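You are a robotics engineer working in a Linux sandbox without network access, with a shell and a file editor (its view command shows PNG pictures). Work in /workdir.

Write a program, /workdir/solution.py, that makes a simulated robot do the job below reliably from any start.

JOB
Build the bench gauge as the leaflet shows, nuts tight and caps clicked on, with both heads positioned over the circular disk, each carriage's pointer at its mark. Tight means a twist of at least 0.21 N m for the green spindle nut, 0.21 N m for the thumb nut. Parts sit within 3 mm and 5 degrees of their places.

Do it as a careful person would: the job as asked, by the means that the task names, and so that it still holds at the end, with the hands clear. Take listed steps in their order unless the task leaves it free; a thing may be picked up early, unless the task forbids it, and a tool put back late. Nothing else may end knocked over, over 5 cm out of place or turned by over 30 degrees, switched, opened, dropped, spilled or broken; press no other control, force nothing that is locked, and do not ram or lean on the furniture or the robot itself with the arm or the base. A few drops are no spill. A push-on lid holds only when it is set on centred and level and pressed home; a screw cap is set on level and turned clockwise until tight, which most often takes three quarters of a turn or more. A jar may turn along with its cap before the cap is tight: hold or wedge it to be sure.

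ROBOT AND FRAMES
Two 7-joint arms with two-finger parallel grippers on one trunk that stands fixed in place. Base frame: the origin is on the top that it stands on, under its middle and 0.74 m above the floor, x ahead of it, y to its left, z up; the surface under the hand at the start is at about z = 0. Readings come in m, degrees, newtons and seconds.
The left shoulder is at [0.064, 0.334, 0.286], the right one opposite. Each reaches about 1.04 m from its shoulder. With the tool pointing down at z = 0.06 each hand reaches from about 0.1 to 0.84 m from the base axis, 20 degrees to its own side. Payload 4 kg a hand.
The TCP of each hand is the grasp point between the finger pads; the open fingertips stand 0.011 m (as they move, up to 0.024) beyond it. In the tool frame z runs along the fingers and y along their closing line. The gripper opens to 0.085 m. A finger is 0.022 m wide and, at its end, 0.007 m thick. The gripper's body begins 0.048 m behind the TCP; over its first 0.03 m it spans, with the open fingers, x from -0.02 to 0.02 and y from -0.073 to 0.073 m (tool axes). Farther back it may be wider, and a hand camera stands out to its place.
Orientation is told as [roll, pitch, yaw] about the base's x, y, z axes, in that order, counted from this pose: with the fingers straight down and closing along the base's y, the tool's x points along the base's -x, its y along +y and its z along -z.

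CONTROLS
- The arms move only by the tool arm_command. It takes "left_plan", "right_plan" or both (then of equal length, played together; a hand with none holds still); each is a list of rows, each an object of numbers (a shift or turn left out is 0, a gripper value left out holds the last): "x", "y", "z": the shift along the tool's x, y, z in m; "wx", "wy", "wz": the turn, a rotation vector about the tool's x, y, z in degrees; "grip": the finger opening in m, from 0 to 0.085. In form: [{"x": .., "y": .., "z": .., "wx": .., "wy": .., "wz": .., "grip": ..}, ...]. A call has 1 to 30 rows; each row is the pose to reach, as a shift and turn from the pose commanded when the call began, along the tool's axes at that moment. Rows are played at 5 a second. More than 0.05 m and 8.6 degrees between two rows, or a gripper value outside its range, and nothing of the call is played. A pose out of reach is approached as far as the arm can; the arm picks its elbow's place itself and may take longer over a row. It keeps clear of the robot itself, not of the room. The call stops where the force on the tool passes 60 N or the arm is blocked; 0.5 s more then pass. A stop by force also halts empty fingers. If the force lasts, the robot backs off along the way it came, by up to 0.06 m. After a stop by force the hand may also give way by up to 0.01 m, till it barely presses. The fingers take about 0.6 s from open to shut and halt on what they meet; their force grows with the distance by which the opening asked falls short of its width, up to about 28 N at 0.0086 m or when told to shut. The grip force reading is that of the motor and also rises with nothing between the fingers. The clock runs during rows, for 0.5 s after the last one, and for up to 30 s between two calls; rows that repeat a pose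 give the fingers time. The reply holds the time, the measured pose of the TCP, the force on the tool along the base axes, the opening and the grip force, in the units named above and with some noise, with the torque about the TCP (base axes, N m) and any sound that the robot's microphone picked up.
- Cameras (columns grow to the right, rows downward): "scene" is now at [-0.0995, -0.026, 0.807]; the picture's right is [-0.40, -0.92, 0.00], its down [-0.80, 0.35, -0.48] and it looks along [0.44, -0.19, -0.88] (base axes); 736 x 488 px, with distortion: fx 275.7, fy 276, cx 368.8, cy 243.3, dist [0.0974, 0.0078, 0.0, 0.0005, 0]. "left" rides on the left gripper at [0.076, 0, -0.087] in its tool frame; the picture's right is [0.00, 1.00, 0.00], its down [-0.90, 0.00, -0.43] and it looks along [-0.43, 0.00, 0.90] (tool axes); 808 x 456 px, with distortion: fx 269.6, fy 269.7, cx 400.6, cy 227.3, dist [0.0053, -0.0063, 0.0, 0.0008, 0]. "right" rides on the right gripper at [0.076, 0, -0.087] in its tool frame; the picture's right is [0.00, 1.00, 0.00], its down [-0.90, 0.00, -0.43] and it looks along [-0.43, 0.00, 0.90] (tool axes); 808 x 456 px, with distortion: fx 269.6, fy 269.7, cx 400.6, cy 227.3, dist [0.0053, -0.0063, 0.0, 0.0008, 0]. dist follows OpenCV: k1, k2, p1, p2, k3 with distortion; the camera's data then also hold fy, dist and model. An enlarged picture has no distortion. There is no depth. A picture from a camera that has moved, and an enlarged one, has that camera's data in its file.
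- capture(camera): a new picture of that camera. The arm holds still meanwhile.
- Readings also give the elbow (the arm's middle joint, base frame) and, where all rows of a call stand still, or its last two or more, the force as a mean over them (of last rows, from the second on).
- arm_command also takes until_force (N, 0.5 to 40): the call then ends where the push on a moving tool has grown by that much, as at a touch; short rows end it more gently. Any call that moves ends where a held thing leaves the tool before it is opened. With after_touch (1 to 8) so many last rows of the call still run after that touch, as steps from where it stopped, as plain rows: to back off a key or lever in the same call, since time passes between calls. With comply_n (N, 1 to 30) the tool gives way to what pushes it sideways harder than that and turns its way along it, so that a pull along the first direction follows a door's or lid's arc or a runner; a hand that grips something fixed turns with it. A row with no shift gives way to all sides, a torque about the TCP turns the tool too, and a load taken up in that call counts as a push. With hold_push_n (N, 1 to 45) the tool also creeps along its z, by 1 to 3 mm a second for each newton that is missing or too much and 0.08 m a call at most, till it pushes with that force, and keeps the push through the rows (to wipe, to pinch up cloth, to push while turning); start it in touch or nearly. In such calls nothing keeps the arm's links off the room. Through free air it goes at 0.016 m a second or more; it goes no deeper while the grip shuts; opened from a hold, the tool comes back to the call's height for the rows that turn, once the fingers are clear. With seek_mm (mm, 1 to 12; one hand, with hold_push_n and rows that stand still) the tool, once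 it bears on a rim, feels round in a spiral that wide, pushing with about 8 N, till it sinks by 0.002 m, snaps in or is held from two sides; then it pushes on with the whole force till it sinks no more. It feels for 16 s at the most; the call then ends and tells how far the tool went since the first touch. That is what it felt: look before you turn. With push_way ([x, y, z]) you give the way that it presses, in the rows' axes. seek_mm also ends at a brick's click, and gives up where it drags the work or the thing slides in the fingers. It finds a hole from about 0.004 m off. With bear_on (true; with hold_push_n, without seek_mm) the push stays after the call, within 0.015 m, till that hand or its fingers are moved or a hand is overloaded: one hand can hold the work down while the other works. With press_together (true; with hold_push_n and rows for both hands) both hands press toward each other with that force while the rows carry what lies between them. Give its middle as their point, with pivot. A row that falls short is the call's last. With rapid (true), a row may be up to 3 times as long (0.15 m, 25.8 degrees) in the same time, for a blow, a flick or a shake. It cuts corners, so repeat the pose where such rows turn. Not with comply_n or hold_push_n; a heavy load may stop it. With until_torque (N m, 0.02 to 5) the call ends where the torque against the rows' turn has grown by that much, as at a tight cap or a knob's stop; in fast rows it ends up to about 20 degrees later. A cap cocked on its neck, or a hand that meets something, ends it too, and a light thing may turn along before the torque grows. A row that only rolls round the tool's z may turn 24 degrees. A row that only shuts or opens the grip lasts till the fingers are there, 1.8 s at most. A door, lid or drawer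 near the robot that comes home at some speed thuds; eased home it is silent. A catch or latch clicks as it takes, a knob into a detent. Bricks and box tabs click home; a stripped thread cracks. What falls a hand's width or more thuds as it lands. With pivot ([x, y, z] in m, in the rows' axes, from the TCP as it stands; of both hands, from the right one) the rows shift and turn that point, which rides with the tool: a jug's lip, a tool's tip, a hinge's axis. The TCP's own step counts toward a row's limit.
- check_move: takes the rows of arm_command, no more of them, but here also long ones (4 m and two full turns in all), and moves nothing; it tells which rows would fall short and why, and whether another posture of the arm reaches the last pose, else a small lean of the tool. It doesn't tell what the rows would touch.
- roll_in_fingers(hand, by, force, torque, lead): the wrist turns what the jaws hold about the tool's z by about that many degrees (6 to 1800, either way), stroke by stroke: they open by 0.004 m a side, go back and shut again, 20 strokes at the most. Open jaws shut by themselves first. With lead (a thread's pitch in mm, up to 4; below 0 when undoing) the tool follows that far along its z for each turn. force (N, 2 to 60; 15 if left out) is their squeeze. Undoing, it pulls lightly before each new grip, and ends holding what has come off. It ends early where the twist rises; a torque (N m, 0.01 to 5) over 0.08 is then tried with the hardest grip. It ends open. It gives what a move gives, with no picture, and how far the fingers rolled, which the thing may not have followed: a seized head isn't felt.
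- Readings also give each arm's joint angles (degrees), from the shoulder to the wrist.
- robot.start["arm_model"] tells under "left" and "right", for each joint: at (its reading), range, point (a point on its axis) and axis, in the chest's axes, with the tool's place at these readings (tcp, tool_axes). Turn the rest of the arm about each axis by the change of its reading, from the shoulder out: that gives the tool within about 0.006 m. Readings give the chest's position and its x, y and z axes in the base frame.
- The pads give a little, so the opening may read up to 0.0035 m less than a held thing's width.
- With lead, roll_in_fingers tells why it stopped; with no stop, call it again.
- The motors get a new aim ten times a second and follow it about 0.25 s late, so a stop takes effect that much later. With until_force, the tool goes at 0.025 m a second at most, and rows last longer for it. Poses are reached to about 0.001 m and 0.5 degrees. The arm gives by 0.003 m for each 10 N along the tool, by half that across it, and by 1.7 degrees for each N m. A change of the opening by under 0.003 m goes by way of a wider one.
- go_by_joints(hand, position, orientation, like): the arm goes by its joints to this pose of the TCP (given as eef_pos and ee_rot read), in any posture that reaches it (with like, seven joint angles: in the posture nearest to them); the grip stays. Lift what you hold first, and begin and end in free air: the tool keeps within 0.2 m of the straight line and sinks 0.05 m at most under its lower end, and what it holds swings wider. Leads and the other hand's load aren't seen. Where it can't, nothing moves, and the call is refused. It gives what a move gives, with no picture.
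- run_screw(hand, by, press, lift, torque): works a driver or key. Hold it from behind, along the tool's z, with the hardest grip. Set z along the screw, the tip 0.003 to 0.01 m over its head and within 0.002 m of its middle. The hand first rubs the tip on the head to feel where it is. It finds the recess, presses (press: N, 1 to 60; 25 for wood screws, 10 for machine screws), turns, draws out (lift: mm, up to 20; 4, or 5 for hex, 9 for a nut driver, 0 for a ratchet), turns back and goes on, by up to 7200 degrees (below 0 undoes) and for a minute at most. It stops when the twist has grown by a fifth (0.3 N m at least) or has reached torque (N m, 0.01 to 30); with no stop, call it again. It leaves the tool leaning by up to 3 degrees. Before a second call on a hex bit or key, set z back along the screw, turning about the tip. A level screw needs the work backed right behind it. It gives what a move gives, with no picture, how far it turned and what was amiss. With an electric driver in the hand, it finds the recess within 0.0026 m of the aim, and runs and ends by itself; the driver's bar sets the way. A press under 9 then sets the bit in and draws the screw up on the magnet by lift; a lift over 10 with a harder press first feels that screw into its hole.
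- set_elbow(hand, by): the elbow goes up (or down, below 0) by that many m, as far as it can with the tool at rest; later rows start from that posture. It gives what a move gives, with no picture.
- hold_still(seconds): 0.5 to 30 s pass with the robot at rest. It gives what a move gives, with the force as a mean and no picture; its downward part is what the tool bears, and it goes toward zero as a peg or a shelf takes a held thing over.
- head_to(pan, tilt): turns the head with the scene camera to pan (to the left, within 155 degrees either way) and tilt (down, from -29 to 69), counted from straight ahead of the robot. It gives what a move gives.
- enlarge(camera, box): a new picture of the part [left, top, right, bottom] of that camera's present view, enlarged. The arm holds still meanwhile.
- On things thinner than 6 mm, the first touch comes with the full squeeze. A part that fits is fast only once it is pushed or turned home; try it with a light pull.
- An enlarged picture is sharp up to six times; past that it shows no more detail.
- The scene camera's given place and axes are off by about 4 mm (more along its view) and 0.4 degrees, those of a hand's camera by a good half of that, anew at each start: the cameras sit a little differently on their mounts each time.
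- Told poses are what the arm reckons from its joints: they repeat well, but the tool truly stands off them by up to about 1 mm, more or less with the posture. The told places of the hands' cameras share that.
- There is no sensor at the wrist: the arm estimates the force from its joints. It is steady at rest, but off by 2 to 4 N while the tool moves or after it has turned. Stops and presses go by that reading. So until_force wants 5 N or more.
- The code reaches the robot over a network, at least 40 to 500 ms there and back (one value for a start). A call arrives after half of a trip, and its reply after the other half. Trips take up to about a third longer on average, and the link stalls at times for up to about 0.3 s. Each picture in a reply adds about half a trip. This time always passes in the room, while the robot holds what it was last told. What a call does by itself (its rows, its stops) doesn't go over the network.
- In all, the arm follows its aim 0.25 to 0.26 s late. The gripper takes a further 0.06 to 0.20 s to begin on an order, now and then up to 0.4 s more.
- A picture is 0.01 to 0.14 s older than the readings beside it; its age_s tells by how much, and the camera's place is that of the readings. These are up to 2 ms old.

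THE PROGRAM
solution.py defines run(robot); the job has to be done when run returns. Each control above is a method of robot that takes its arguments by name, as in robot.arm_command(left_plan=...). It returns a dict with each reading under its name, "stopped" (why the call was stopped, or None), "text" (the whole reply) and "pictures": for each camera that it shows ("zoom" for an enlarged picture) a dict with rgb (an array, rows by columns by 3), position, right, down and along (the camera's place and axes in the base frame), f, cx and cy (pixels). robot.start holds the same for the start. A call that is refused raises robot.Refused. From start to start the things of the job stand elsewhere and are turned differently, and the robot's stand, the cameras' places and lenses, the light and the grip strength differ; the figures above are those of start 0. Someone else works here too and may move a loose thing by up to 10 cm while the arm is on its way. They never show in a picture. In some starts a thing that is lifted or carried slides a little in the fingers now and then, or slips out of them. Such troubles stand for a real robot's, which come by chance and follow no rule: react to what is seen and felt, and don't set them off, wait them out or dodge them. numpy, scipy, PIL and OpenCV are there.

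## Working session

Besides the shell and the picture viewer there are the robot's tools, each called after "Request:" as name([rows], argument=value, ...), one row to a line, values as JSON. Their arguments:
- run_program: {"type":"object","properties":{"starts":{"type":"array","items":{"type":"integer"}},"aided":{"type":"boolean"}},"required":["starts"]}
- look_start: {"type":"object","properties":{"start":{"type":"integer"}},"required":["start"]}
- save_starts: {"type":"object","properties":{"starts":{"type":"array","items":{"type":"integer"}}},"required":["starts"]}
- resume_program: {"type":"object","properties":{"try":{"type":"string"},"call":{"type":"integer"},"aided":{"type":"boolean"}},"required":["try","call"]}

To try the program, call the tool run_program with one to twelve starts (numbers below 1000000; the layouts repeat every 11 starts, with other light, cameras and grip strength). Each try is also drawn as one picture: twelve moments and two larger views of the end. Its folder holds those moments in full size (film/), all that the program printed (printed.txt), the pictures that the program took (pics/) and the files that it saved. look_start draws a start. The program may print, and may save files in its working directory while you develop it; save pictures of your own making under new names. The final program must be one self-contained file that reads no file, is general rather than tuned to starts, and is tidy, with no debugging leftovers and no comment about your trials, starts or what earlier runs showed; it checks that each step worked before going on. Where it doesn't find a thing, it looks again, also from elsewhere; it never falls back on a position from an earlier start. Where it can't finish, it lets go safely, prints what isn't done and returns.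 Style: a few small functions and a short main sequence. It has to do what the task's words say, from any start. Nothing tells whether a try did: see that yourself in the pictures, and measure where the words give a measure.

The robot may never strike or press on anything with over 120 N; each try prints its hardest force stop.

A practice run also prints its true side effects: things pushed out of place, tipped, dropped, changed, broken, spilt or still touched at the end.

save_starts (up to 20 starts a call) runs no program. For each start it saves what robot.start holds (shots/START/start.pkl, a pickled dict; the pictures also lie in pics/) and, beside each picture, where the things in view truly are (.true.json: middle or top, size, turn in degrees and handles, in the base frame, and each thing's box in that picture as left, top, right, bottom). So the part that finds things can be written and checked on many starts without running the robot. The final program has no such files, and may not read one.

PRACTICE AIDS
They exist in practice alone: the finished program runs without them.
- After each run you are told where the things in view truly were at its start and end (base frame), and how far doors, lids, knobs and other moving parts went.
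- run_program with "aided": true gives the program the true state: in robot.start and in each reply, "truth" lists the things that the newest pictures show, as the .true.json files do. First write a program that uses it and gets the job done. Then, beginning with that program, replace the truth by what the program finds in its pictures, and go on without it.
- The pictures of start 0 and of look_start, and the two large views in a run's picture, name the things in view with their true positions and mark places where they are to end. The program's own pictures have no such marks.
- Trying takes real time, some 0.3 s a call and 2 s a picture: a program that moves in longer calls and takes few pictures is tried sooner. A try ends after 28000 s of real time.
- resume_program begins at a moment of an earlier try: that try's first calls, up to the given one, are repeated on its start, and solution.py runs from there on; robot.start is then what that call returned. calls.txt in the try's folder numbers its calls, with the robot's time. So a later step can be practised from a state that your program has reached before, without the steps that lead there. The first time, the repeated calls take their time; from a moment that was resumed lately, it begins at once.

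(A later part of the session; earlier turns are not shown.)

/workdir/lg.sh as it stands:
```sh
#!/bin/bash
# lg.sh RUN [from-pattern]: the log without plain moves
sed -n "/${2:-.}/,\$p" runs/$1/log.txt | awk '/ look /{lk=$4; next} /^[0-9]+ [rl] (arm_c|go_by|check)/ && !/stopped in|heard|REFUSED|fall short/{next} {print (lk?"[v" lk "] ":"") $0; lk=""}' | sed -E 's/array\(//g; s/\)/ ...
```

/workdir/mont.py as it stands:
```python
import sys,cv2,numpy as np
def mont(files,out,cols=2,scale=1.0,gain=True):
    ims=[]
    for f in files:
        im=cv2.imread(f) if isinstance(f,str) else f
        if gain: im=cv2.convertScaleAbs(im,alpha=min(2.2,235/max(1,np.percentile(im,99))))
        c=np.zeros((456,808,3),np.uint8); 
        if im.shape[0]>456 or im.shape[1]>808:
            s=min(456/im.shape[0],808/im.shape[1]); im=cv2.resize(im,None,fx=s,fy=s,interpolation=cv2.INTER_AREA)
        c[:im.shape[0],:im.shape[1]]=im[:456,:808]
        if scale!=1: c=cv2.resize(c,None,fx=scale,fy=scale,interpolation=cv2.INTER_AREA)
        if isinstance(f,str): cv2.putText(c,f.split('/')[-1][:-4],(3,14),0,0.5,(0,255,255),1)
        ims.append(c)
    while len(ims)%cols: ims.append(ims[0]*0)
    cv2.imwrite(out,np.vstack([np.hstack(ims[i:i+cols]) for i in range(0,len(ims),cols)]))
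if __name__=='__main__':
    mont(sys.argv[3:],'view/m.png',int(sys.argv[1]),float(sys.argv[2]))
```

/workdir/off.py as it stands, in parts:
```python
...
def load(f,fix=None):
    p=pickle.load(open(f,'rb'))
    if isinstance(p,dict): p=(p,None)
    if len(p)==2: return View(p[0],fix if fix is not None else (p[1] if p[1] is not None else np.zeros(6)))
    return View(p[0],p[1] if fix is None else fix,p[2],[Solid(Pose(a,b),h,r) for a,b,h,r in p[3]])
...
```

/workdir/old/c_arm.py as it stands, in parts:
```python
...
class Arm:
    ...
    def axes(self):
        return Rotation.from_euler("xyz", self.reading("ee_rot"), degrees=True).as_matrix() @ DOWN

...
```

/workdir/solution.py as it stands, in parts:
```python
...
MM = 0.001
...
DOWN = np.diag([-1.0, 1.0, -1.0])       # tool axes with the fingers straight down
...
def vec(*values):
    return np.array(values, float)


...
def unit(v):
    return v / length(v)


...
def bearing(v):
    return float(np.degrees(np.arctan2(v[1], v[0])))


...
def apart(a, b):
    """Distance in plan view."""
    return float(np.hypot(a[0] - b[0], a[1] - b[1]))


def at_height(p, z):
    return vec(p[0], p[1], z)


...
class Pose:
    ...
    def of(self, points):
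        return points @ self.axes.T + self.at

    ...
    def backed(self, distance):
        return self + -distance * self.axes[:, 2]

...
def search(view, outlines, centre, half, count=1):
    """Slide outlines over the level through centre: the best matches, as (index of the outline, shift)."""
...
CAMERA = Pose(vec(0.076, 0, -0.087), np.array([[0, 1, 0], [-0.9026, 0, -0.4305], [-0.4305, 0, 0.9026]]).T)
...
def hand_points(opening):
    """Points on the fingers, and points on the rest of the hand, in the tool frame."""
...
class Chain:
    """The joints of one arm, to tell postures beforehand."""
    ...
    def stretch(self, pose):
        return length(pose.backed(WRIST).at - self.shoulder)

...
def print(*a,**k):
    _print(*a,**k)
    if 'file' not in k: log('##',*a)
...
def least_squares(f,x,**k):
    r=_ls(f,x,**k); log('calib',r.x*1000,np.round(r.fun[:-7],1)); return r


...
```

Request:
run_program(starts=[0,1,2,3])

```text
start 0: the program ran to its end; ended at 314 s after 313 calls; force stops 0; side effects: none; picture: runs/023_start0/film.png
truly, at the start (base frame, m): brass spacer ring middle [0.482, -0.213, 0.005], turned 149.0 degrees; small turntable middle [0.433, -0.516, 0.014], turned -126.0 degrees; disk rest middle [0.25, -0.442, 0.009], turned 99.0 degrees; disk rest middle [0.502, -0.308, 0.009], turned -5.0 degrees; disk rest middle [0.276, -0.391, 0.009], turned 25.0 degrees; small circular disk middle [0.389, 0.133, 0.01], turned 87.0 degrees; clamp collar middle [0.482, -0.028, 0.005], turned -81.0 degrees; small arm head middle [0.228, 0.144, 0.055], turned -18.0 degrees; head bracket middle [0.253, -0.649, 0.006], turned 51.0 degrees; small sensor head middle [0.212, 0.248, 0.049], turned 138.0 degrees; green spindle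 nut middle [0.463, -0.134, 0.008], turned -65.0 degrees; thumb nut middle [0.286, 0.134, 0.008], turned 56.0 degrees; lamp cap middle [0.454, -0.286, 0.011], turned -76.0 degrees; thumb nut middle [0.453, 0.233, 0.008], turned -12.0 degrees; filter cap middle [0.446, -0.082, 0.011], turned -32.0 degrees; red carriage middle [0.248, -0.305, 0.148], slid to 0.0 (shut 0.0, open 0.105)
truly, at the end (base frame, m): brass spacer ring middle [0.482, -0.213, 0.005], turned 149.0 degrees; small turntable middle [0.433, -0.516, 0.014], turned -126.0 degrees; disk rest middle [0.25, -0.442, 0.009], turned 99.0 degrees; disk rest middle [0.502, -0.308, 0.009], turned -5.0 degrees; disk rest middle [0.276, -0.391, 0.009], turned 25.0 degrees; small circular disk middle [0.389, 0.133, 0.01], turned 87.0 degrees; clamp collar middle [0.482, -0.028, 0.005], turned -81.0 degrees; head bracket middle [0.14, -0.439, 0.006], turned 89.0 degrees; small arm head middle [0.228, 0.144, 0.055], turned -18.0 degrees; head bracket middle [0.253, -0.649, 0.006], turned 51.0 degrees; small sensor head middle [0.212, 0.248, 0.049], turned 138.0 degrees; green spindle nut middle [0.463, -0.134, 0.008], turned -65.0 degrees; thumb nut middle [0.286, 0.134, 0.008], turned 56.0 degrees; lamp cap middle [0.454, -0.286, 0.011], turned -76.0 degrees; thumb nut middle [0.453, 0.233, 0.008], turned -12.0 degrees; filter cap middle [0.446, -0.082, 0.011], turned -32.0 degrees
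truly, parts that move: red carriage slides from 0 (shut) to 105 (open) mm: 0 at the start, 0 to 0 on the way, 0 at the end; blue carriage slides from 0 (shut) to 105 (open) mm: 0 at the start, 0 to 0 on the way, 0 at the end
right [[-175. -126. -175.    2. -175. -117. -175.]
 [ 175.  126.  175.  145.  175.  117.  175.]]
left [[-175. -126. -175.    2. -175. -117. -175.]
 [ 175.  126.  175.  145.  175.  117.  175.]]

start 1: the program ran to its end; ended at 327 s after 313 calls; force stops 0; side effects: none; picture: runs/023_start1/film.png
truly, at the start (base frame, m): brass spacer ring middle [0.252, -0.538, 0.005], turned 79.0 degrees; small turntable middle [0.367, -0.652, 0.014], turned -7.0 degrees; disk rest middle [0.33, -0.547, 0.009], turned 55.0 degrees; disk rest middle [0.441, -0.52, 0.009], turned 148.0 degrees; disk rest middle [0.202, -0.684, 0.009], turned -38.0 degrees; small circular disk middle [0.389, 0.11, 0.01], turned 23.0 degrees; clamp collar middle [0.307, -0.459, 0.005], turned 112.0 degrees; head bracket middle [0.416, -0.462, 0.006], turned -78.0 degrees; small arm head middle [0.124, 0.09, 0.055], turned -159.0 degrees; small sensor head middle [0.247, 0.256, 0.019], turned 54.0 degrees; green spindle nut middle [0.461, -0.192, 0.008], turned -40.0 degrees; thumb nut middle [0.258, 0.039, 0.008], turned 44.0 degrees; lamp cap middle [0.472, -0.388, 0.011], turned -108.0 degrees; thumb nut middle [0.327, 0.239, 0.008], turned 67.0 degrees; filter cap middle [0.483, -0.074, 0.011], turned -83.0 degrees; blue carriage middle [0.248, -0.085, 0.148], slid to 0.0 (shut 0.0, open 0.105)
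truly, at the end (base frame, m): brass spacer ring middle [0.252, -0.538, 0.005], turned 79.0 degrees; small turntable middle [0.367, -0.652, 0.014], turned -7.0 degrees; disk rest middle [0.33, -0.547, 0.009], turned 55.0 degrees; disk rest middle [0.441, -0.52, 0.009], turned 148.0 degrees; disk rest middle [0.202, -0.684, 0.009], turned -38.0 degrees; small circular disk middle [0.389, 0.11, 0.01], turned 23.0 degrees; clamp collar middle [0.307, -0.459, 0.005], turned 112.0 degrees; head bracket middle [0.416, -0.462, 0.006], turned -78.0 degrees; small arm head middle [0.124, 0.09, 0.055], turned -159.0 degrees; head bracket middle [0.171, -0.531, 0.006], turned 1.0 degrees; small sensor head middle [0.247, 0.256, 0.019], turned 54.0 degrees; green spindle nut middle [0.461, -0.192, 0.008], turned -40.0 degrees; thumb nut middle [0.258, 0.039, 0.008], turned 44.0 degrees; lamp cap middle [0.472, -0.388, 0.011], turned -108.0 degrees; thumb nut middle [0.327, 0.239, 0.008], turned 67.0 degrees; filter cap middle [0.483, -0.074, 0.011], turned -83.0 degrees
truly, parts that move: blue carriage slides from 0 (shut) to 105 (open) mm: 0 at the start, 0 to 0 on the way, 0 at the end; red carriage slides from 0 (shut) to 105 (open) mm: 0 at the start, 0 to 0 on the way, 0 at the end
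right [[-175. -126. -175.    2. -175. -117. -175.]
 [ 175.  126.  175.  145.  175.  117.  175.]]
left [[-175. -126. -175.    2. -175. -117. -175.]
 [ 175.  126.  175.  145.  175.  117.  175.]]

start 2: the program ran to its end; ended at 390 s after 314 calls; force stops 0; side effects: none; picture: runs/023_start2/film.png
truly, at the start (base frame, m): brass spacer ring middle [0.486, -0.348, 0.005], turned 130.0 degrees; small turntable middle [0.41, -0.57, 0.014], turned 90.0 degrees; disk rest middle [0.31, -0.532, 0.009], turned 146.0 degrees; disk rest middle [0.152, -0.256, 0.009], turned 136.0 degrees; small circular disk middle [0.405, 0.017, 0.01], turned 67.0 degrees; clamp collar middle [0.46, -0.256, 0.005], turned -114.0 degrees; head bracket middle [0.118, -0.606, 0.006], turned 20.0 degrees; small arm head middle [0.103, 0.069, 0.055], turned 170.0 degrees; head bracket middle [0.352, -0.753, 0.006], turned -9.0 degrees; small sensor head middle [0.175, 0.169, 0.049], turned -20.0 degrees; green spindle nut middle [0.483, -0.189, 0.008], turned 63.0 degrees; thumb nut middle [0.281, 0.001, 0.008], turned 14.0 degrees; lamp cap middle [0.461, -0.428, 0.011], turned 62.0 degrees; thumb nut middle [0.371, 0.143, 0.008], turned -101.0 degrees; filter cap middle [0.417, -0.179, 0.011], turned -95.0 degrees; red carriage middle [0.248, -0.405, 0.148], slid to 0.0 (shut 0.0, open 0.105)
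truly, at the end (base frame, m): brass spacer ring middle [0.486, -0.348, 0.005], turned 130.0 degrees; small turntable middle [0.41, -0.57, 0.014], turned 90.0 degrees; disk rest middle [0.084, -0.404, 0.009], turned 171.0 degrees; disk rest middle [0.31, -0.532, 0.009], turned 146.0 degrees; disk rest middle [0.152, -0.256, 0.009], turned 136.0 degrees; small circular disk middle [0.405, 0.017, 0.01], turned 67.0 degrees; clamp collar middle [0.46, -0.256, 0.005], turned -114.0 degrees; head bracket middle [0.118, -0.606, 0.006], turned 20.0 degrees; small arm head middle [0.103, 0.069, 0.055], turned 170.0 degrees; head bracket middle [0.352, -0.753, 0.006], turned -9.0 degrees; small sensor head middle [0.175, 0.169, 0.049], turned -20.0 degrees; green spindle nut middle [0.483, -0.189, 0.008], turned 63.0 degrees; thumb nut middle [0.281, 0.001, 0.008], turned 14.0 degrees; lamp cap middle [0.461, -0.428, 0.011], turned 62.0 degrees; thumb nut middle [0.371, 0.143, 0.008], turned -101.0 degrees; filter cap middle [0.417, -0.179, 0.011], turned -95.0 degrees
truly, parts that move: red carriage slides from 0 (shut) to 105 (open) mm: 0 at the start, 0 to 0 on the way, 0 at the end; blue carriage slides from 0 (shut) to 105 (open) mm: 0 at the start, 0 to 0 on the way, 0 at the end
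right [[-175. -126. -175.    2. -175. -117. -175.]
 [ 175.  126.  175.  145.  175.  117.  175.]]
left [[-175. -126. -175.    2. -175. -117. -175.]
 [ 175.  126.  175.  145.  175.  117.  175.]]

start 3: the program ran to its end; ended at 302 s after 313 calls; force stops 0; side effects: none; picture: runs/023_start3/film.png
truly, at the start (base frame, m): brass spacer ring middle [0.43, -0.449, 0.005], turned 11.0 degrees; small turntable middle [0.332, -0.614, 0.014], turned 13.0 degrees; disk rest middle [0.161, -0.638, 0.009], turned 100.0 degrees; disk rest middle [0.174, -0.68, 0.009], turned -133.0 degrees; disk rest middle [0.46, -0.156, 0.009], turned 162.0 degrees; small circular disk middle [0.431, 0.069, 0.01], turned -174.0 degrees; clamp collar middle [0.442, -0.536, 0.005], turned 69.0 degrees; head bracket middle [0.138, -0.385, 0.006], turned -180.0 degrees; small arm head middle [0.204, -0.003, 0.055], turned 152.0 degrees; head bracket middle [0.191, -0.533, 0.006], turned -17.0 degrees; small sensor head middle [0.146, 0.121, 0.06], turned 139.0 degrees; green spindle nut middle [0.495, -0.23, 0.008], turned -10.0 degrees; thumb nut middle [0.271, 0.087, 0.008], turned -129.0 degrees; lamp cap middle [0.463, -0.357, 0.011], turned 161.0 degrees; thumb nut middle [0.296, 0.23, 0.008], turned -141.0 degrees; filter cap middle [0.479, -0.057, 0.011], turned -169.0 degrees
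truly, at the end (base frame, m): brass spacer ring middle [0.43, -0.449, 0.005], turned 11.0 degrees; small turntable middle [0.332, -0.614, 0.014], turned 13.0 degrees; disk rest middle [0.161, -0.638, 0.009], turned 100.0 degrees; disk rest middle [0.174, -0.68, 0.009], turned -133.0 degrees; disk rest middle [0.46, -0.156, 0.009], turned 162.0 degrees; small circular disk middle [0.431, 0.069, 0.01], turned -174.0 degrees; clamp collar middle [0.442, -0.536, 0.005], turned 69.0 degrees; head bracket middle [0.138, -0.385, 0.006], turned -180.0 degrees; small arm head middle [0.204, -0.003, 0.055], turned 152.0 degrees; head bracket middle [0.191, -0.533, 0.006], turned -17.0 degrees; small sensor head middle [0.146, 0.121, 0.06], turned 139.0 degrees; green spindle nut middle [0.495, -0.23, 0.008], turned -10.0 degrees; thumb nut middle [0.271, 0.087, 0.008], turned -129.0 degrees; lamp cap middle [0.463, -0.357, 0.011], turned 161.0 degrees; thumb nut middle [0.296, 0.23, 0.008], turned -141.0 degrees; filter cap middle [0.479, -0.057, 0.011], turned -169.0 degrees
right [[-175. -126. -175.    2. -175. -117. -175.]
 [ 175.  126.  175.  145.  175.  117.  175.]]
left [[-175. -126. -175.    2. -175. -117. -175.]
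 [ 175.  126.  175.  145.  175.  117.  175.]]
```

```bash
cd /workdir; cat > body.py <<'EOF'
import pickle,re,numpy as np,glob,collections
from solution import *
data=[];why=collections.Counter()
for f in glob.glob('runs/023_start*/body.pkl'):
    out,model=pickle.load(open(f,'rb'))
    ch={s:Chain(model[s],np.array([0,0,.286])) for s in model}
    for side,which,poses,text,ang in out:
        m=re.search(r"\(row (\d+): ([^;]*); short by ([\d.]+) m and ([\d.]+)",text)
        if not m: why['ok']+=1; continue
        k=int(m[1]); why[m[2][:40],k==1]+=1
        if 'body' in m[2] and k>1:
            P=Pose(*poses[k-1]); Q=Pose(*poses[k-2])
            P=P+unit(Q.at-P.at)*min(float(m[3]),0.006)
            data.append((side,which,P,ch))
print(why)
for side,which,P,ch in sorted(data,key=lambda d:(d[1],d[2].at[2])):
    c=[ch[side].shoulder,np.zeros(3),ch['left' if side=='right' else 'right'].shoulder][which]
    ds=[apart(P.backed(b).at,c) for b in (0,0.04,0.08,0.12,0.2,0.31)]
    cam=apart(P.of(CAMERA.at),c)
    print(side[0],which,round(P.at[2],2),np.round(np.array(ds)*1000),'cam',round(cam*1000),'tilt',round(180-P.tilt),'st',round(ch[side].stretch(P),2), 'y.r',round(abs(P.axes[:,1]@unit(at_height(P.at-c,0))),2))
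pickle.dump([(s,w,(P.at,P.axes)) for s,w,P,_ in data],open('bodypts.pkl','wb'))
EOF
python body.py > /tmp/b.txt; head -1 /tmp/b.txt; wc -l /tmp/b.txt; sed 1d /tmp/b.txt | awk 'NR%9==0'
```

```text
Counter({("the arm would meet the robot's body", False): 736, ('the arm would meet the other arm', False): 182, ('the arm would meet the other arm', True): 53, 'ok': 47, ("the arm would meet the robot's body", True): 20, ('joint 4 at its end (1 is at the shoulder', True): 10, ('joint 4 at its end (1 is at the shoulder', False): 4, ('joint 6 at its end (1 is at the shoulder', True): 4})
737 /tmp/b.txt
r 0 0.03 [108. 123. 140. 159. 199. 258.] cam 140 tilt 36 st 0.26 y.r 0.94
l 0 0.03 [ 84. 108. 134. 161. 215. 292.] cam 190 tilt 45 st 0.29 y.r 0.58
r 0 0.03 [ 70.  99. 131. 163. 229. 321.] cam 180 tilt 57 st 0.33 y.r 0.46
r 0 0.03 [ 47.  80. 113. 147. 214. 307.] cam 79 tilt 57 st 0.32 y.r 0.14
r 0 0.03 [ 94. 123. 154. 186. 251. 342.] cam 194 tilt 57 st 0.35 y.r 0.66
r 0 0.03 [ 66. 100. 133. 167. 234. 327.] cam 102 tilt 57 st 0.34 y.r 0.19
l 0 0.03 [ 96. 121. 148. 176. 234. 314.] cam 125 tilt 48 st 0.32 y.r 0.73
r 0 0.03 [101. 117. 140. 167. 226. 312.] cam 187 tilt 57 st 0.32 y.r 0.86
r 0 0.03 [ 77.  98. 123. 150. 206. 286.] cam 182 tilt 48 st 0.29 y.r 0.6
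r 0 0.1 [ 81. 113. 145. 179. 245. 337.] cam 119 tilt 57 st 0.34 y.r 0.5
r 0 0.1 [114. 125. 139. 156. 193. 249.] cam 149 tilt 36 st 0.26 y.r 0.95
l 0 0.1 [ 78. 104. 131. 159. 214. 291.] cam 189 tilt 45 st 0.29 y.r 0.44
r 0 0.1 [ 87. 110. 133. 156. 203. 267.] cam 97 tilt 36 st 0.27 y.r 0.51
r 0 0.1 [ 54.  83. 113. 143. 202. 285.] cam 169 tilt 48 st 0.29 y.r 0.0
r 0 0.1 [102. 122. 147. 176. 236. 324.] cam 135 tilt 57 st 0.32 y.r 0.91
r 0 0.1 [ 66.  96. 126. 156. 215. 297.] cam 181 tilt 48 st 0.3 y.r 0.13
l 0 0.1 [ 96. 121. 147. 175. 232. 312.] cam 125 tilt 48 st 0.31 y.r 0.77
r 0 0.1 [108. 124. 147. 173. 231. 317.] cam 193 tilt 57 st 0.32 y.r 0.86
r 0 0.1 [ 59.  92. 125. 158. 226. 318.] cam 90 tilt 57 st 0.32 y.r 0.16
r 0 0.2 [ 78. 109. 141. 173. 239. 331.] cam 116 tilt 57 st 0.34 y.r 0.6
l 0 0.2 [100. 120. 143. 168. 220. 294.] cam 195 tilt 45 st 0.32 y.r 0.76
r 0 0.2 [ 60.  92. 125. 159. 226. 318.] cam 90 tilt 57 st 0.33 y.r 0.23
r 0 0.2 [ 64.  96. 129. 163. 229. 322.] cam 93 tilt 57 st 0.33 y.r 0.23
r 0 0.2 [ 89. 117. 147. 179. 244. 334.] cam 196 tilt 57 st 0.34 y.r 0.52
r 0 0.28 [ 83. 106. 129. 153. 199. 263.] cam 86 tilt 36 st 0.36 y.r 0.35
r 0 0.28 [ 84. 111. 141. 172. 237. 327.] cam 121 tilt 57 st 0.36 y.r 0.76
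l 0 0.28 [ 88. 112. 138. 164. 219. 295.] cam 194 tilt 45 st 0.36 y.r 0.59
l 0 0.28 [ 90. 113. 136. 160. 206. 270.] cam 99 tilt 36 st 0.37 y.r 0.49
r 0 0.28 [ 70. 103. 136. 169. 236. 328.] cam 100 tilt 57 st 0.37 y.r 0.17
r 1 0.03 [108. 105. 103. 102. 103. 111.] cam 134 tilt 15 st 0.44 y.r 0.94
l 1 0.03 [186. 172. 159. 146. 124. 105.] cam 179 tilt 25 st 0.43 y.r 0.94
l 1 0.03 [120. 109.  98.  87.  71.  62.] cam 156 tilt 20 st 0.35 y.r 0.8
r 1 0.03 [198. 178. 159. 139. 100.  50.] cam 91 tilt 30 st 0.3 y.r 0.15
l 1 0.03 [ 87. 103. 121. 139. 176. 229.] cam 185 tilt 30 st 0.38 y.r 0.63
r 1 0.03 [155. 136. 118. 101.  70.  54.] cam 64 tilt 30 st 0.29 y.r 0.34
r 1 0.03 [111. 111. 111. 111. 111. 111.] cam 142 tilt 0 st 0.43 y.r 0.99
l 1 0.03 [ 95. 120. 147. 177. 239. 326.] cam 192 tilt 55 st 0.46 y.r 0.74
r 1 0.03 [108. 111. 115. 119. 130. 149.] cam 108 tilt 15 st 0.48 y.r 0.97
r 1 0.03 [107. 107. 107. 107. 107. 107.] cam 107 tilt 0 st 0.39 y.r 0.94
l 1 0.03 [ 96. 121. 148. 178. 239. 327.] cam 193 tilt 55 st 0.46 y.r 0.74
r 1 0.1 [ 84.  86.  90.  94. 106. 125.] cam 91 tilt 15 st 0.47 y.r 0.99
l 1 0.1 [72. 66. 61. 57. 55. 64.] cam 112 tilt 15 st 0.31 y.r 0.76
l 1 0.1 [ 72.  92. 119. 147. 208. 296.] cam 162 tilt 55 st 0.26 y.r 0.87
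r 1 0.1 [ 89.  88.  88.  90.  96. 111.] cam 109 tilt 15 st 0.46 y.r 0.99
l 1 0.1 [ 84.  94. 113. 138. 194. 278.] cam 151 tilt 55 st 0.48 y.r 0.99
l 1 0.1 [78. 68. 59. 53. 50. 67.] cam 129 tilt 20 st 0.32 y.r 0.73
r 1 0.1 [84. 84. 84. 84. 84. 84.] cam 99 tilt 0 st 0.42 y.r 0.97
l 1 0.1 [ 70.  83.  98. 115. 151. 203.] cam 160 tilt 30 st 0.38 y.r 0.82
r 1 0.1 [150. 132. 115.  98.  71.  63.] cam 67 tilt 30 st 0.41 y.r 0.4
r 1 0.1 [87. 87. 87. 87. 87. 87.] cam 112 tilt 0 st 0.41 y.r 1.0
l 1 0.1 [ 65.  79.  96. 113. 150. 203.] cam 159 tilt 30 st 0.38 y.r 0.77
r 1 0.2 [48. 44. 43. 44. 53. 73.] cam 84 tilt 15 st 0.47 y.r 0.9
r 1 0.2 [48. 44. 43. 44. 53. 73.] cam 84 tilt 15 st 0.47 y.r 0.9
r 1 0.2 [48. 44. 43. 44. 53. 73.] cam 84 tilt 15 st 0.47 y.r 0.9
r 1 0.2 [48. 44. 43. 44. 53. 73.] cam 84 tilt 15 st 0.46 y.r 0.9
r 1 0.28 [ 48.  53.  59.  66.  83. 108.] cam 55 tilt 15 st 0.54 y.r 0.93
r 1 0.28 [150. 131. 112.  93.  58.  36.] cam 51 tilt 30 st 0.44 y.r 0.23
r 2 0.03 [ 96. 100. 107. 116. 138. 175.] cam 182 tilt 25 st 0.52 y.r 0.48
l 2 0.03 [ 81. 105. 134. 164. 228. 318.] cam 183 tilt 57 st 0.58 y.r 0.68
l 2 0.03 [108. 114. 121. 128. 143. 167.] cam 90 tilt 15 st 0.51 y.r 0.83
l 2 0.03 [ 95. 109. 125. 142. 178. 229.] cam 82 tilt 30 st 0.45 y.r 0.75
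r 2 0.03 [123. 123. 123. 123. 123. 123.] cam 169 tilt 0 st 0.55 y.r 0.91
l 2 0.03 [130. 132. 134. 138. 146. 162.] cam 133 tilt 15 st 0.54 y.r 0.99
l 2 0.03 [ 90. 110. 130. 150. 190. 245.] cam 68 tilt 30 st 0.44 y.r 0.01
r 2 0.03 [126. 129. 137. 150. 187. 251.] cam 169 tilt 45 st 0.57 y.r 1.0
l 2 0.03 [180. 169. 160. 151. 139. 135.] cam 85 tilt 25 st 0.54 y.r 0.01
r 2 0.03 [ 70.  85. 100. 116. 149. 194.] cam 169 tilt 25 st 0.48 y.r 0.3
l 2 0.03 [114. 114. 114. 114. 114. 114.] cam 189 tilt 0 st 0.56 y.r 0.2
l 2 0.03 [ 64.  92. 120. 148. 205. 283.] cam 72 tilt 45 st 0.69 y.r 0.12
l 2 0.03 [ 84.  90. 102. 116. 153. 209.] cam 168 tilt 36 st 0.65 y.r 0.79
r 2 0.1 [131. 132. 138. 150. 184. 245.] cam 167 tilt 45 st 0.56 y.r 1.0
l 2 0.1 [114. 114. 114. 114. 114. 114.] cam 190 tilt 0 st 0.58 y.r 0.09
l 2 0.1 [150. 133. 121. 114. 121. 165.] cam 145 tilt 45 st 0.57 y.r 0.75
r 2 0.1 [126. 127. 133. 145. 181. 243.] cam 163 tilt 45 st 0.57 y.r 1.0
l 2 0.1 [114. 114. 114. 114. 114. 114.] cam 190 tilt 0 st 0.58 y.r 0.09
l 2 0.1 [150. 133. 121. 114. 121. 165.] cam 145 tilt 45 st 0.57 y.r 0.75
r 2 0.1 [154. 137. 123. 115. 120. 162.] cam 115 tilt 45 st 0.56 y.r 0.74
l 2 0.1 [ 90. 115. 141. 167. 222. 298.] cam 97 tilt 45 st 0.66 y.r 0.55
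r 2 0.1 [138. 128. 121. 116. 118. 140.] cam 151 tilt 30 st 0.58 y.r 0.84
l 2 0.1 [108. 111. 115. 121. 136. 162.] cam 188 tilt 20 st 0.61 y.r 0.14
l 2 0.1 [102. 105. 112. 123. 154. 207.] cam 175 tilt 36 st 0.64 y.r 0.86
```

```bash
cd /workdir; cat > body2.py <<'EOF'
import pickle,numpy as np
from solution import *
from scipy.optimize import least_squares
D=[(s,w,Pose(*p)) for s,w,p in pickle.load(open('bodypts.pkl','rb'))]
def centre(s,w): return [vec(.064,-.334 if s=='right' else .334,0),np.zeros(3),vec(.064,.334 if s=='right' else -.334,0)][w]
def seg(P,a,b,c):
    pts=P.of(np.linspace(a,b,25)); return np.hypot(*(pts-c).T[:2]).min()
sub=[(P,centre(s,w)) for s,w,P in D if w!=1 and P.at[2]<0.25]
def model(x,P,c):
    w,z0,z1,R1,z2,R2=x
    g=min(seg(P,vec(0,sg*w,z0),vec(0,sg*w,z1),c) for sg in (-1,0,1))-R1
    return min(g,seg(P,vec(0,0,z2),vec(0,0,-.31),c)-R2)
r=least_squares(lambda x:[model(x,P,c)*1000 for P,c in sub],[.04,0,-.08,.085,-.1,.114],loss='soft_l1',x_scale=.001)
print(r.x*1000,np.percentile(r.fun,[1,5,25,50,75,95,99]))
def model(x,P,c):
    w,z0,R1,z2,R2,w3,z3,R3=x
    return min(seg(P,vec(0,-w,z0),vec(0,w,z0),c)-R1,seg(P,vec(0,-w3,z3),vec(0,w3,z3),c)-R3,seg(P,vec(0,0,z2),vec(0,0,-.31),c)-R2)
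r=least_squares(lambda x:[model(x,P,c)*1000 for P,c in sub],[.04,0,.06,-.1,.114,.04,-.06,.09],loss='soft_l1',x_scale=.001)
print(r.x*1000,np.percentile(r.fun,[1,5,25,50,75,95,99]))
f,b=hand_points(0.085)
for w in (0,2,1):
  for z in (.03,.1,.2,.28):
    rows=[(np.hypot(*(P.of(f)-centre(s,w)).T[:2]).min(),np.hypot(*(P.of(b[b[:,0]<.047])-centre(s,w)).T[:2]).min(),model(r.x,P,centre(s,w))) for s,ww,P in D if ww==w and abs(P.at[2]-z)<.01]
    rows=np.array(rows)*1000
    print(w,z,len(rows),np.percentile(rows[:,:2].min(1),[0,10,50,90,100]).round(),np.percentile(rows[:,2],[0,10,50,90,100]).round())
EOF
python body2.py
```

```text
[  42.3085  -28.2858  -70.0998   85.1099 -103.3746  111.7083] [-22.5687 -14.1109  -4.1637   0.0247   3.2764  16.6633  21.0225]
[  42.9498  -13.3479   74.7046 -102.9664  111.7051   57.6047  -49.9695   75.324 ] [-22.6675 -14.7608  -3.8058  -0.0904   3.5503  19.333   21.8561]
0 0.03 88 [39. 41. 52. 55. 57.] [-25. -17.  -2.   6.   9.]
0 0.1 91 [49. 51. 54. 56. 75.] [-16. -10.   3.   7.  15.]
0 0.2 43 [44. 46. 52. 55. 56.] [-11. -11.  -1.   6.   7.]
0 0.28 43 [40. 42. 49. 59. 62.] [-11.  -7.  -1.   8.  10.]
2 0.03 110 [40. 43. 51. 82. 87.] [-23. -10.  -1.  20.  23.]
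2 0.1 100 [42. 47. 53. 59. 89.] [-5. -2.  1.  6. 23.]
2 0.2 6 [51. 51. 53. 54. 54.] [-1. -1. -1.  3.  3.]Traceback (most recent call last):
  File "/workdir/body2.py", line 25, in <module>
    print(w,z,len(rows),np.percentile(rows[:,:2].min(1),[0,10,50,90,100]).round(),np.percentile(rows[:,2],[0,10,50,90,100]).round())
                                      ~~~~^^^^^^
IndexError: too many indices for array: array is 1-dimensional, but 2 were indexed
```

```bash
cd /workdir; cat >> body2.py <<'EOF'
EOF
cat > body3.py <<'EOF'
import pickle,numpy as np
from solution import *
D=[(s,w,Pose(*p)) for s,w,p in pickle.load(open('bodypts.pkl','rb'))]
def centre(s,w): return [vec(.064,-.334 if s=='right' else .334,0),np.zeros(3),vec(.064,.334 if s=='right' else -.334,0)][w]
def dm(P,c,o,cam=True):
    f,b=hand_points(o); p=np.vstack([f,b if cam else b[b[:,0]<.047]]); d=np.hypot(*(P.of(p)-c).T[:2]); k=d.argmin(); return round(d[k]*1000),np.round(p[k]*1000),round(bearing(P.of(p[k])-c)),round(P.of(p[k])[2]*1000)
ax=Rotation.from_euler('xyz',[0,-45,90],degrees=True).as_matrix()@DOWN
for p in ((130,-377,27),(130,-388,38),(139,-402,26)):
  for o in (0.023,0.05,0.085): print(p,o,dm(Pose(vec(*p)*MM,ax),centre('right',0),o))
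rows=sorted([(dm(P,centre(s,w),0.085,False),dm(P,centre(s,w),0.085)[0],s,w) for s,w,P in D if w!=1],key=lambda r:r[0][0])
for r in rows[::14]: print(r)
rows=sorted([(dm(P,centre(s,w),0.085,False),dm(P,centre(s,w),0.085)[0],s,w) for s,w,P in D if w==1],key=lambda r:r[0][3])
for r in rows[::10]: print(r)
EOF
python body3.py
```

```text
(130, -377, 27) 0.023 (46, array([-11.,  26.,  18.]), -29, 22)
(130, -377, 27) 0.05 (37, array([-11.,  39.,  14.]), -43, 25)
(130, -377, 27) 0.085 (32, array([-11.,  50.,  11.]), -59, 27)
(130, -388, 38) 0.023 (53, array([-11.,  26.,  18.]), -40, 33)
(130, -388, 38) 0.05 (45, array([-11.,  39.,  14.]), -53, 36)
(130, -388, 38) 0.085 (42, array([-11.,  50.,  11.]), -67, 38)
(139, -402, 26) 0.023 (69, array([-11.,  26.,  18.]), -44, 21)
(139, -402, 26) 0.05 (62, array([-11.,  39.,  14.]), -54, 24)
(139, -402, 26) 0.085 (58, array([-11.,  50.,  11.]), -64, 26)
((39, array([-11., -50.,  11.]), -19, 19), 39, 'right', 0)
((42, array([-11.,  42.,  11.]), -32, 25), 42, 'right', 0)
((43, array([-11., -42.,  11.]), 55, 25), 43, 'right', 0)
((43, array([   0.,   46., -207.]), 5, 176), 43, 'left', 2)
((45, array([-11.,  42.,  11.]), 17, 291), 45, 'right', 0)
((46, array([ 11., -56.,   4.]), -45, 219), 46, 'right', 0)
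((47, array([ 11., -42.,  11.]), -82, 25), 47, 'right', 0)
((48, array([-20., -74., -60.]), -65, 160), 48, 'right', 2)
((49, array([-20., -74., -60.]), -67, 160), 49, 'right', 2)
((49, array([-20., -74., -60.]), -83, 90), 49, 'right', 2)
((50, array([-20., -74., -60.]), -93, 90), 50, 'right', 2)
((50, array([-54.,  25., -80.]), 2, 114), 50, 'left', 2)
((51, array([ 14.,  74., -27.]), 129, 130), 51, 'left', 2)
((51, array([-11.,  42.,  11.]), -82, 20), 51, 'left', 0)
((51, array([-11.,  42.,  11.]), -82, 20), 51, 'left', 0)
((52, array([ 11., -42.,  11.]), -65, 195), 52, 'right', 0)
((52, array([ 11., -50.,  11.]), -35, 112), 52, 'left', 0)
((53, array([11., 42., 11.]), -40, 41), 53, 'right', 0)
((53, array([11., 50., 11.]), 16, 111), 53, 'right', 0)
((53, array([  0.,  74., -95.]), -90, 97), 53, 'right', 2)
((53, array([-14.,  74., -38.]), -37, 70), 53, 'right', 2)
((53, array([ 11., -50.,  11.]), 4, 100), 53, 'left', 2)
((54, array([11., 56.,  4.]), 32, 105), 54, 'left', 2)
((54, array([-11.,  50.,  11.]), -64, 200), 54, 'left', 0)
((54, array([-11.,  42.,  11.]), -76, 190), 54, 'left', 0)
((55, array([-11.,  42.,  11.]), -26, 195), 55, 'right', 0)
((55, array([-11.,  50.,  11.]), 43, 93), 55, 'left', 2)
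((55, array([ 11., -50.,  11.]), -100, 41), 55, 'left', 0)
((56, array([-11., -50.,  11.]), 93, 43), 56, 'right', 0)
((56, array([ 20.,  74., -48.]), 119, 82), 46, 'left', 2)
((56, array([ -54.,  -25., -118.]), 35, 218), 56, 'left', 2)
((57, array([-11.,  50.,  11.]), -88, 280), 57, 'left', 0)
((61, array([11., 42., 11.]), 51, 289), 59, 'right', 0)
((82, array([ 11., -42.,  11.]), 47, 26), 40, 'left', 2)
((87, array([  33.,  -33., -278.]), 78, 285), 49, 'left', 2)
((53, array([-11., -50.,  11.]), 6, 26), 53, 'left', 1)
((53, array([-11.,  50.,  11.]), 3, 33), 53, 'left', 1)
((51, array([-11., -56.,   4.]), -12, 37), 51, 'left', 1)
((50, array([-14., -74., -27.]), 6, 57), 50, 'left', 1)
((33, array([-14., -74., -48.]), 46, 78), 33, 'right', 1)
((27, array([-11., -50.,  11.]), 10, 96), 27, 'left', 1)
((24, array([-11., -50.,  11.]), 9, 103), 24, 'left', 1)
((15, array([ 14.,  74., -27.]), 53, 104), 15, 'left', 1)
((25, array([-20.,  74., -95.]), 14, 117), 25, 'left', 1)
((13, array([ -5.,  74., -27.]), 39, 125), 13, 'right', 1)
((13, array([  5., -74., -48.]), 37, 148), 13, 'right', 1)
((8, array([ 20., -74., -60.]), 64, 160), 8, 'right', 1)
((3, array([-20.,  55., -95.]), -92, 187), 3, 'left', 1)
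((26, array([  40.,  -46., -158.]), -10, 188), 9, 'right', 1)
((2, array([ 11., -42.,   4.]), -169, 196), 2, 'right', 1)
((3, array([  33.,   33., -254.]), -17, 234), 3, 'right', 1)
((8, array([  41.,  -21., -278.]), -178, 250), 8, 'right', 1)
((4, array([ -46.,    0., -183.]), 16, 272), 4, 'left', 1)
((9, array([   0.,   46., -302.]), -119, 292), 7, 'right', 1)
((16, array([ -46.,    0., -302.]), -15, 314), 16, 'left', 1)
((16, array([   0.,  -46., -278.]), 93, 341), 16, 'right', 1)
((2, array([  21.,   41., -159.]), 51, 359), 2, 'right', 1)
((5, array([ -16.,   16., -350.]), 3, 411), 5, 'right', 1)
((7, array([ -23.,    0., -350.]), 101, 415), 7, 'right', 1)
((11, array([ -23.,    0., -350.]), 161, 515), 1, 'right', 1)
((54, array([ -33.,   33., -326.]), -150, 574), 54, 'left', 1)
```

```bash
cd /workdir; cat plan_test.py; cat ed.py; cat off.py | head -30; nproc
```

```text
exec(open('off.py').read())
def show(t): return f'{t.kind.name} {np.round(t.pose.at*1000,1)} yaw {bearing(t.pose.axes[:,0]):.1f} tilt {t.pose.tilt:.1f} s {t.score:.2f}'
log=print
NAMES={'brass spacer ring':RING,'small turntable':TURNTABLE,'disk rest':REST,'small circular disk':DISK,'clamp collar':COLLAR,'green spindle nut':GREEN_NUT,'head bracket':BRACKET,'thumb nut':THUMB_NUT,'small sensor head':SENSOR_HEAD,'small arm head':ARM_HEAD,'filter cap':FILTER_CAP,'lamp cap':LAMP_CAP}
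class Rb: start=pickle.load(open('/workdir/shots/0/start.pkl','rb'))
def cellfor(yc):
    c=Cell(Rb); c.gauge=Pose(vec(.3245,yc,0))
    for col,s in SIDES.items(): c.things.append(Thing(CARRIAGES[col],Pose(vec(.2485,yc+s*0.04,0)),1,True))
    return c
def on(g,x,y,z,e): return Site(Pose(g.of(vec(x,y,z)*MM)),e*MM)
def tr(kind,x,y,yaw,yc,site,tilt=0):
    c=cellfor(yc)
    foot=dict(kind.rests_on).get(tilt,0)
    t=Thing(kind,Pose(vec(x,y,foot),turn(UP,yaw)@turn(Y,tilt))); c.things.append(t)
    if kind is REST:
        for k in c.things[:2]: k.pose=k.pose+np.sign(k.pose.at[1]-yc)*0.095*Y
    g=c.gauge; s={'rest':on(g,-48.5,0,60,9),'br':on(g,-41.3,-40,155,20),'nut':on(g,-76,-40,167,10),'head':on(g,0,-40,105,62),'cap':on(g,0,-40,205,10)}[site]
    t0=time.time(); p=next(plans(c,t,[s],kind.straight),None); how='direct'
    if p is None: p=next(plans(c,t,free_sites(c,t,t.pose.at)),None); how='reloc'
    if p is None and kind.rests_on: p=next(plans(c,t,free_sites(c,t,t.pose.at,kind.rests_on[0][0],0.011)),None); how='lay'
    if p is None: print(kind.name,x,y,'NONE',round(time.time()-t0,1)); return
    g=p.grip; e=p.site.pose@p.grasp
    print(kind.name,x,y,how,p.arm.side,'lean',round(180-p.grasp.tilt),'grasp',np.round(p.grasp.at*1000),'yaw',round(bearing(g.axes[:,1])-90),'->',round(bearing(e.axes[:,1])-90),round(p.opening,3),'skew',p.skew.at[1].round(3),round(p.skew.tilt),'gap',round(1000*c.room().distance(g.of(hand_points(round(p.opening,3))[1])).min()),'legs',len(p.approach),len(p.way),round(time.time()-t0,1))
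if __name__=='__main__':
  for a in [(.138,-.385,90,-.22),(.131,-.166,84,-.22),(.131,-.166,264,-.22)]: tr(BRACKET,*a,'br')
  for a in [(.083,-.247,0,-.22),(.152,-.256,0,-.27),(.084,-.404,0,-.27),(.145,-.262,0,-.22),(.096,-.241,0,-.22)]: tr(REST,*a,'rest')
  tr(THUMB_NUT,.146,-.127,0,-.22,'nut');tr(THUMB_NUT,.453,.233,0,-.17,'nut');tr(THUMB_NUT,.152,-.042,0,-.22,'nut')
  tr(SENSOR_HEAD,.247,.256,140,-.22,'head',78.3)
  tr(REST,.4,-.5,30,-.22,'rest',90);tr(REST,.4,-.5,30,-.22,'rest',180);tr(LAMP_CAP,.45,-.3,30,-.22,'cap',90)
def sub(f,a,b):
    f='/workdir/dev/'+f; s=open(f).read(); assert s.count(a)==1,(f,s.count(a),a); open(f,'w').write(s.replace(a,b))
def swap(f,start,end,new):
    f='/workdir/dev/'+f; s=open(f).read(); assert s.count(start)==1,(f,s.count(start),start); i=s.index(start); j=s.index(end,i+1) if end else len(s); open(f,'w').write(s[:i]+new+s[j:])
import pickle,glob,sys,time,json
src=''.join(open(f).read() for f in sorted(glob.glob('/workdir/dev/[a-k]_*.py')))
exec(src)
np.set_printoptions(precision=4, suppress=True, linewidth=200)
def load(f,fix=None):
    p=pickle.load(open(f,'rb'))
    if isinstance(p,dict): p=(p,None)
    if len(p)==2: return View(p[0],fix if fix is not None else (p[1] if p[1] is not None else np.zeros(6)))
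    return View(p[0],p[1] if fix is None else fix,p[2],[Solid(Pose(a,b),h,r) for a,b,h,r in p[3]])
def draw(v,outline,img=None,col=(255,0,255)):
    im=cv2.convertScaleAbs(v.rgb[:,:,::-1].copy(),alpha=min(2.5,235/np.percentile(v.rgb,99))) if img is None else img
    for u in v.pixel(outline[:,:3]):
        if np.abs(u).max()<2000: cv2.circle(im,(int(u[0]*16),int(u[1]*16)),16,col,-1,cv2.LINE_AA,4)
    return im
from mont import mont
2
```

```bash
cd /workdir; ./lg.sh 022_start5 "===== brackets" 200 | sed -n '1,/===== heads/p' | grep -v "^[0-9]* [rl] " | cut -c1-210; echo; sed -n '/^62[5-9] /,/^64[0-2] /p' runs/022_start7/log.txt | head -24 | cut -c1-260
```

```text
===== brackets 774.9 1272
[v57] base blue carriage [ 248.2 -178.4 0. ] yaw -0.2 tilt 0.0 s 0.70 [0.2502 0.1752 0. ]
[v58] take head bracket [ 224.5 -635.6 0. ] yaw 89.0 tilt 0.0 s 0.65 was head bracket [ 224.9 -635.9 0. ] yaw 89.0 tilt 0.0 s 0.81 right lean 0 0.049999999999999996
[v59] inhand head bracket [(0.59, [ 0.6, 0. , -0. ], 0.0, (0.73, [ 1.1, -0. , -1.1], 0.3]
short head bracket [0.7331 0.2644 0.8461]
[v60] confirm head bracket [ 283.7 -178.3 154. ] yaw 0.1 tilt 0.0 s 0.69 [0.8696 0.1453 0. ]
[v61] base red carriage [ 248.4 -262.6 0. ] yaw 0.1 tilt 0.0 s 0.63 [ 0.2216 -0.0766 0. ]
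[v62] take head bracket [ 113.5 -110.6 0. ] yaw 164.9 tilt 0.0 s 0.78 was head bracket [ 113.9 -110.1 0. ] yaw 164.8 tilt 0.0 s 0.76 left lean 0 0.049999999999999996
[v63] inhand head bracket [(np.float64(0.03, [-0.5, -0. , 0. ], 0.0, (np.float64(0.09, [10.1, 0. , -3.9], -11.9]
[v64] take head bracket [429.7 71.1 0. ] yaw -45.2 tilt 0.0 s 0.21 was head bracket [420.2 80.2 0. ] yaw -45.0 tilt 0.0 s 0.76 right lean 0 0.049999999999999996
## the head bracket is not where it was
[v65] base red carriage [ 248.2 -262.4 0. ] yaw 0.1 tilt 0.0 s 0.67 [-0.2494 0.194 0. ]
[v67] take head bracket [448.2 51.9 0. ] yaw 134.8 tilt 0.0 s 0.68 was head bracket [448.5 52.3 0. ] yaw 134.8 tilt 0.0 s 0.83 right lean 0 0.049999999999999996
[v68] inhand head bracket [(0.63, [-0., 0., -0.], 0.0, (0.74, [ 0. , -0. , -0.7], -0.5]
short head bracket [ 1.124 -0.1436 -0.379 ]
[v69] confirm head bracket [ 284. -262.6 154. ] yaw -0.1 tilt 0.0 s 0.71 [ 1.1004 -0.247 0. ]
===== thumb nuts 1026.1 1639
[v70] base head bracket [ 284.1 -178.1 154. ] yaw 0.1 tilt 0.0 s 0.69 [0.3387 0.2495 0. ]
[v71] take thumb nut [313.4 15. 0. ] yaw -135.0 tilt 0.0 s 0.55 was thumb nut [313.3 15.7 0. ] yaw -135.0 tilt 0.0 s 0.75 right lean 0 0.0436
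[v72] inhand thumb nut [(0.43, [ 0.4, -0. , -0. ], 0.0, (0.48, [-0.1, 0. , 0.4], -1.1]
short thumb nut 7.499569677535344
short thumb nut -0.19917209621739262
[v73] confirm thumb nut [ 248.8 -177.9 166. ] yaw -164.9 tilt 0.0 s 0.56 [-0.5355 0.2269 0. ]
[v74] pointer blue mark [ 248.9 -177.9 0. ] yaw -0.1 tilt 0.0 s 0.89 blue carriage [ 248.3 -177.8 0. ] yaw -0.1 tilt 0.0 s 0.83
[v75] base head bracket [ 283.7 -262.5 154. ] yaw 0.0 tilt 0.0 s 0.66 [-0.3194 0.1276 0. ]
[v76] take thumb nut [300.1 152.7 0. ] yaw -120.0 tilt 0.0 s 0.57 was thumb nut [300.1 152.9 0. ] yaw -120.0 tilt 0.0 s 0.77 right lean 0 0.0436
[v77] inhand thumb nut [(0.32, [ 0.1, -0. , -0. ], 0.0, (0.38, [-1. , -0. , 0.7], -2.0]
short thumb nut 6.399553688248072
short thumb nut -0.19995552586801746
[v78] confirm thumb nut [ 248.8 -262.2 166. ] yaw -165.0 tilt 0.0 s 0.53 [-0.1984 0.2555 0. ]
[v79] pointer red mark [ 249. -261.8 0. ] yaw -0.1 tilt 0.0 s 0.90 red carriage [ 248.5 -262.1 0. ] yaw -0.1 tilt 0.0 s 0.67
===== heads 1423.6 2157

625 r look 82
pointer red mark [ 249.2 -261.5    0. ] yaw -0.1 tilt 0.0 s 0.87 red carriage [ 248.7 -260.8    0. ] yaw -0.1 tilt 0.0 s 0.67
===== heads 1311.8 2045
626 r arm_c  t 1313.6 [ 255.1 -161.4  291.3] [0.3, 15.0, 149.9] F [0.7, -0.4, -2.3] w 0.0852 j3 -4.8 j7 -93.7 ex 0.0361 tz 0.02 
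628 r look 83
base head bracket [ 284.3 -178.2  154. ] yaw -0.0 tilt 0.0 s 0.68 [-0.3917  0.2685  0.    ]
629 r go_by  t 1321.0 [ 292.6 -610.9  380.3] [0.3, 0.0, 130.2] F [1.3, 1.5, 0.0] w 0.0852 j3 2.1 j7 0.7 ex 0.0901 tz -0.07 
630 l go_by  t 1325.4 [150.9 191.5 299.9] [0.1, -14.8, 179.9] F [0.5, 1.0, -1.3] w 0.0436 j3 -1.7 j7 -36.1 ex -0.0001 tz 0.19 
631 l check every row is in reach
632 l arm_c  t 1327.0 [150.8 190.9 222.3] [-0.1, -15.3, 179.9] F [-0.6, 1.3, -0.2] w 0.0852 j3 -2.4 j7 -33.2 ex 0.0371 tz 0.14 
634 l look 84
635 l arm_c  t 1331.5 [ 60.1 167.4 220.5] [-1.1, 13.7, -151.8] F [-0.5, 0.1, -0.6] w 0.0852 j3 -64.6 j7 -95.6 ex -0.1341 tz 0.1 ['the left forearm leant on something, up to 78 N', 'stopped in row 4 (left hand): the arm was blocked (forearm on something outside
## the left arm stopped: stopped in row 4 (left hand): the arm was blocked (forearm on something outside); the commanded pose is now the measured one
636 l arm_c  t 1333.0 [ 60.3 167.3 300.4] [-1.0, 13.7, -151.8] F [-1.3, 0.3, -1.8] w 0.0852 j3 -51.0 j7 -95.2 ex -0.128 tz -0.12 
637 l go_by  t 1336.9 [ 81.8 150.6 300.8] [0.1, 15.0, -119.9] F [0.1, 0.5, -2.7] w 0.0852 j3 -3.3 j7 -155.0 ex 0.0661 tz 0.1 
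638 l check every row is in reach
639 l arm_c  t 1338.4 [ 81.1 151.6 222.1] [0.0, 15.1, -119.9] F [0.3, 0.5, -1.2] w 0.0852 j3 -5.1 j7 -157.6 ex 0.0649 tz 0.1 
641 l look 85
```

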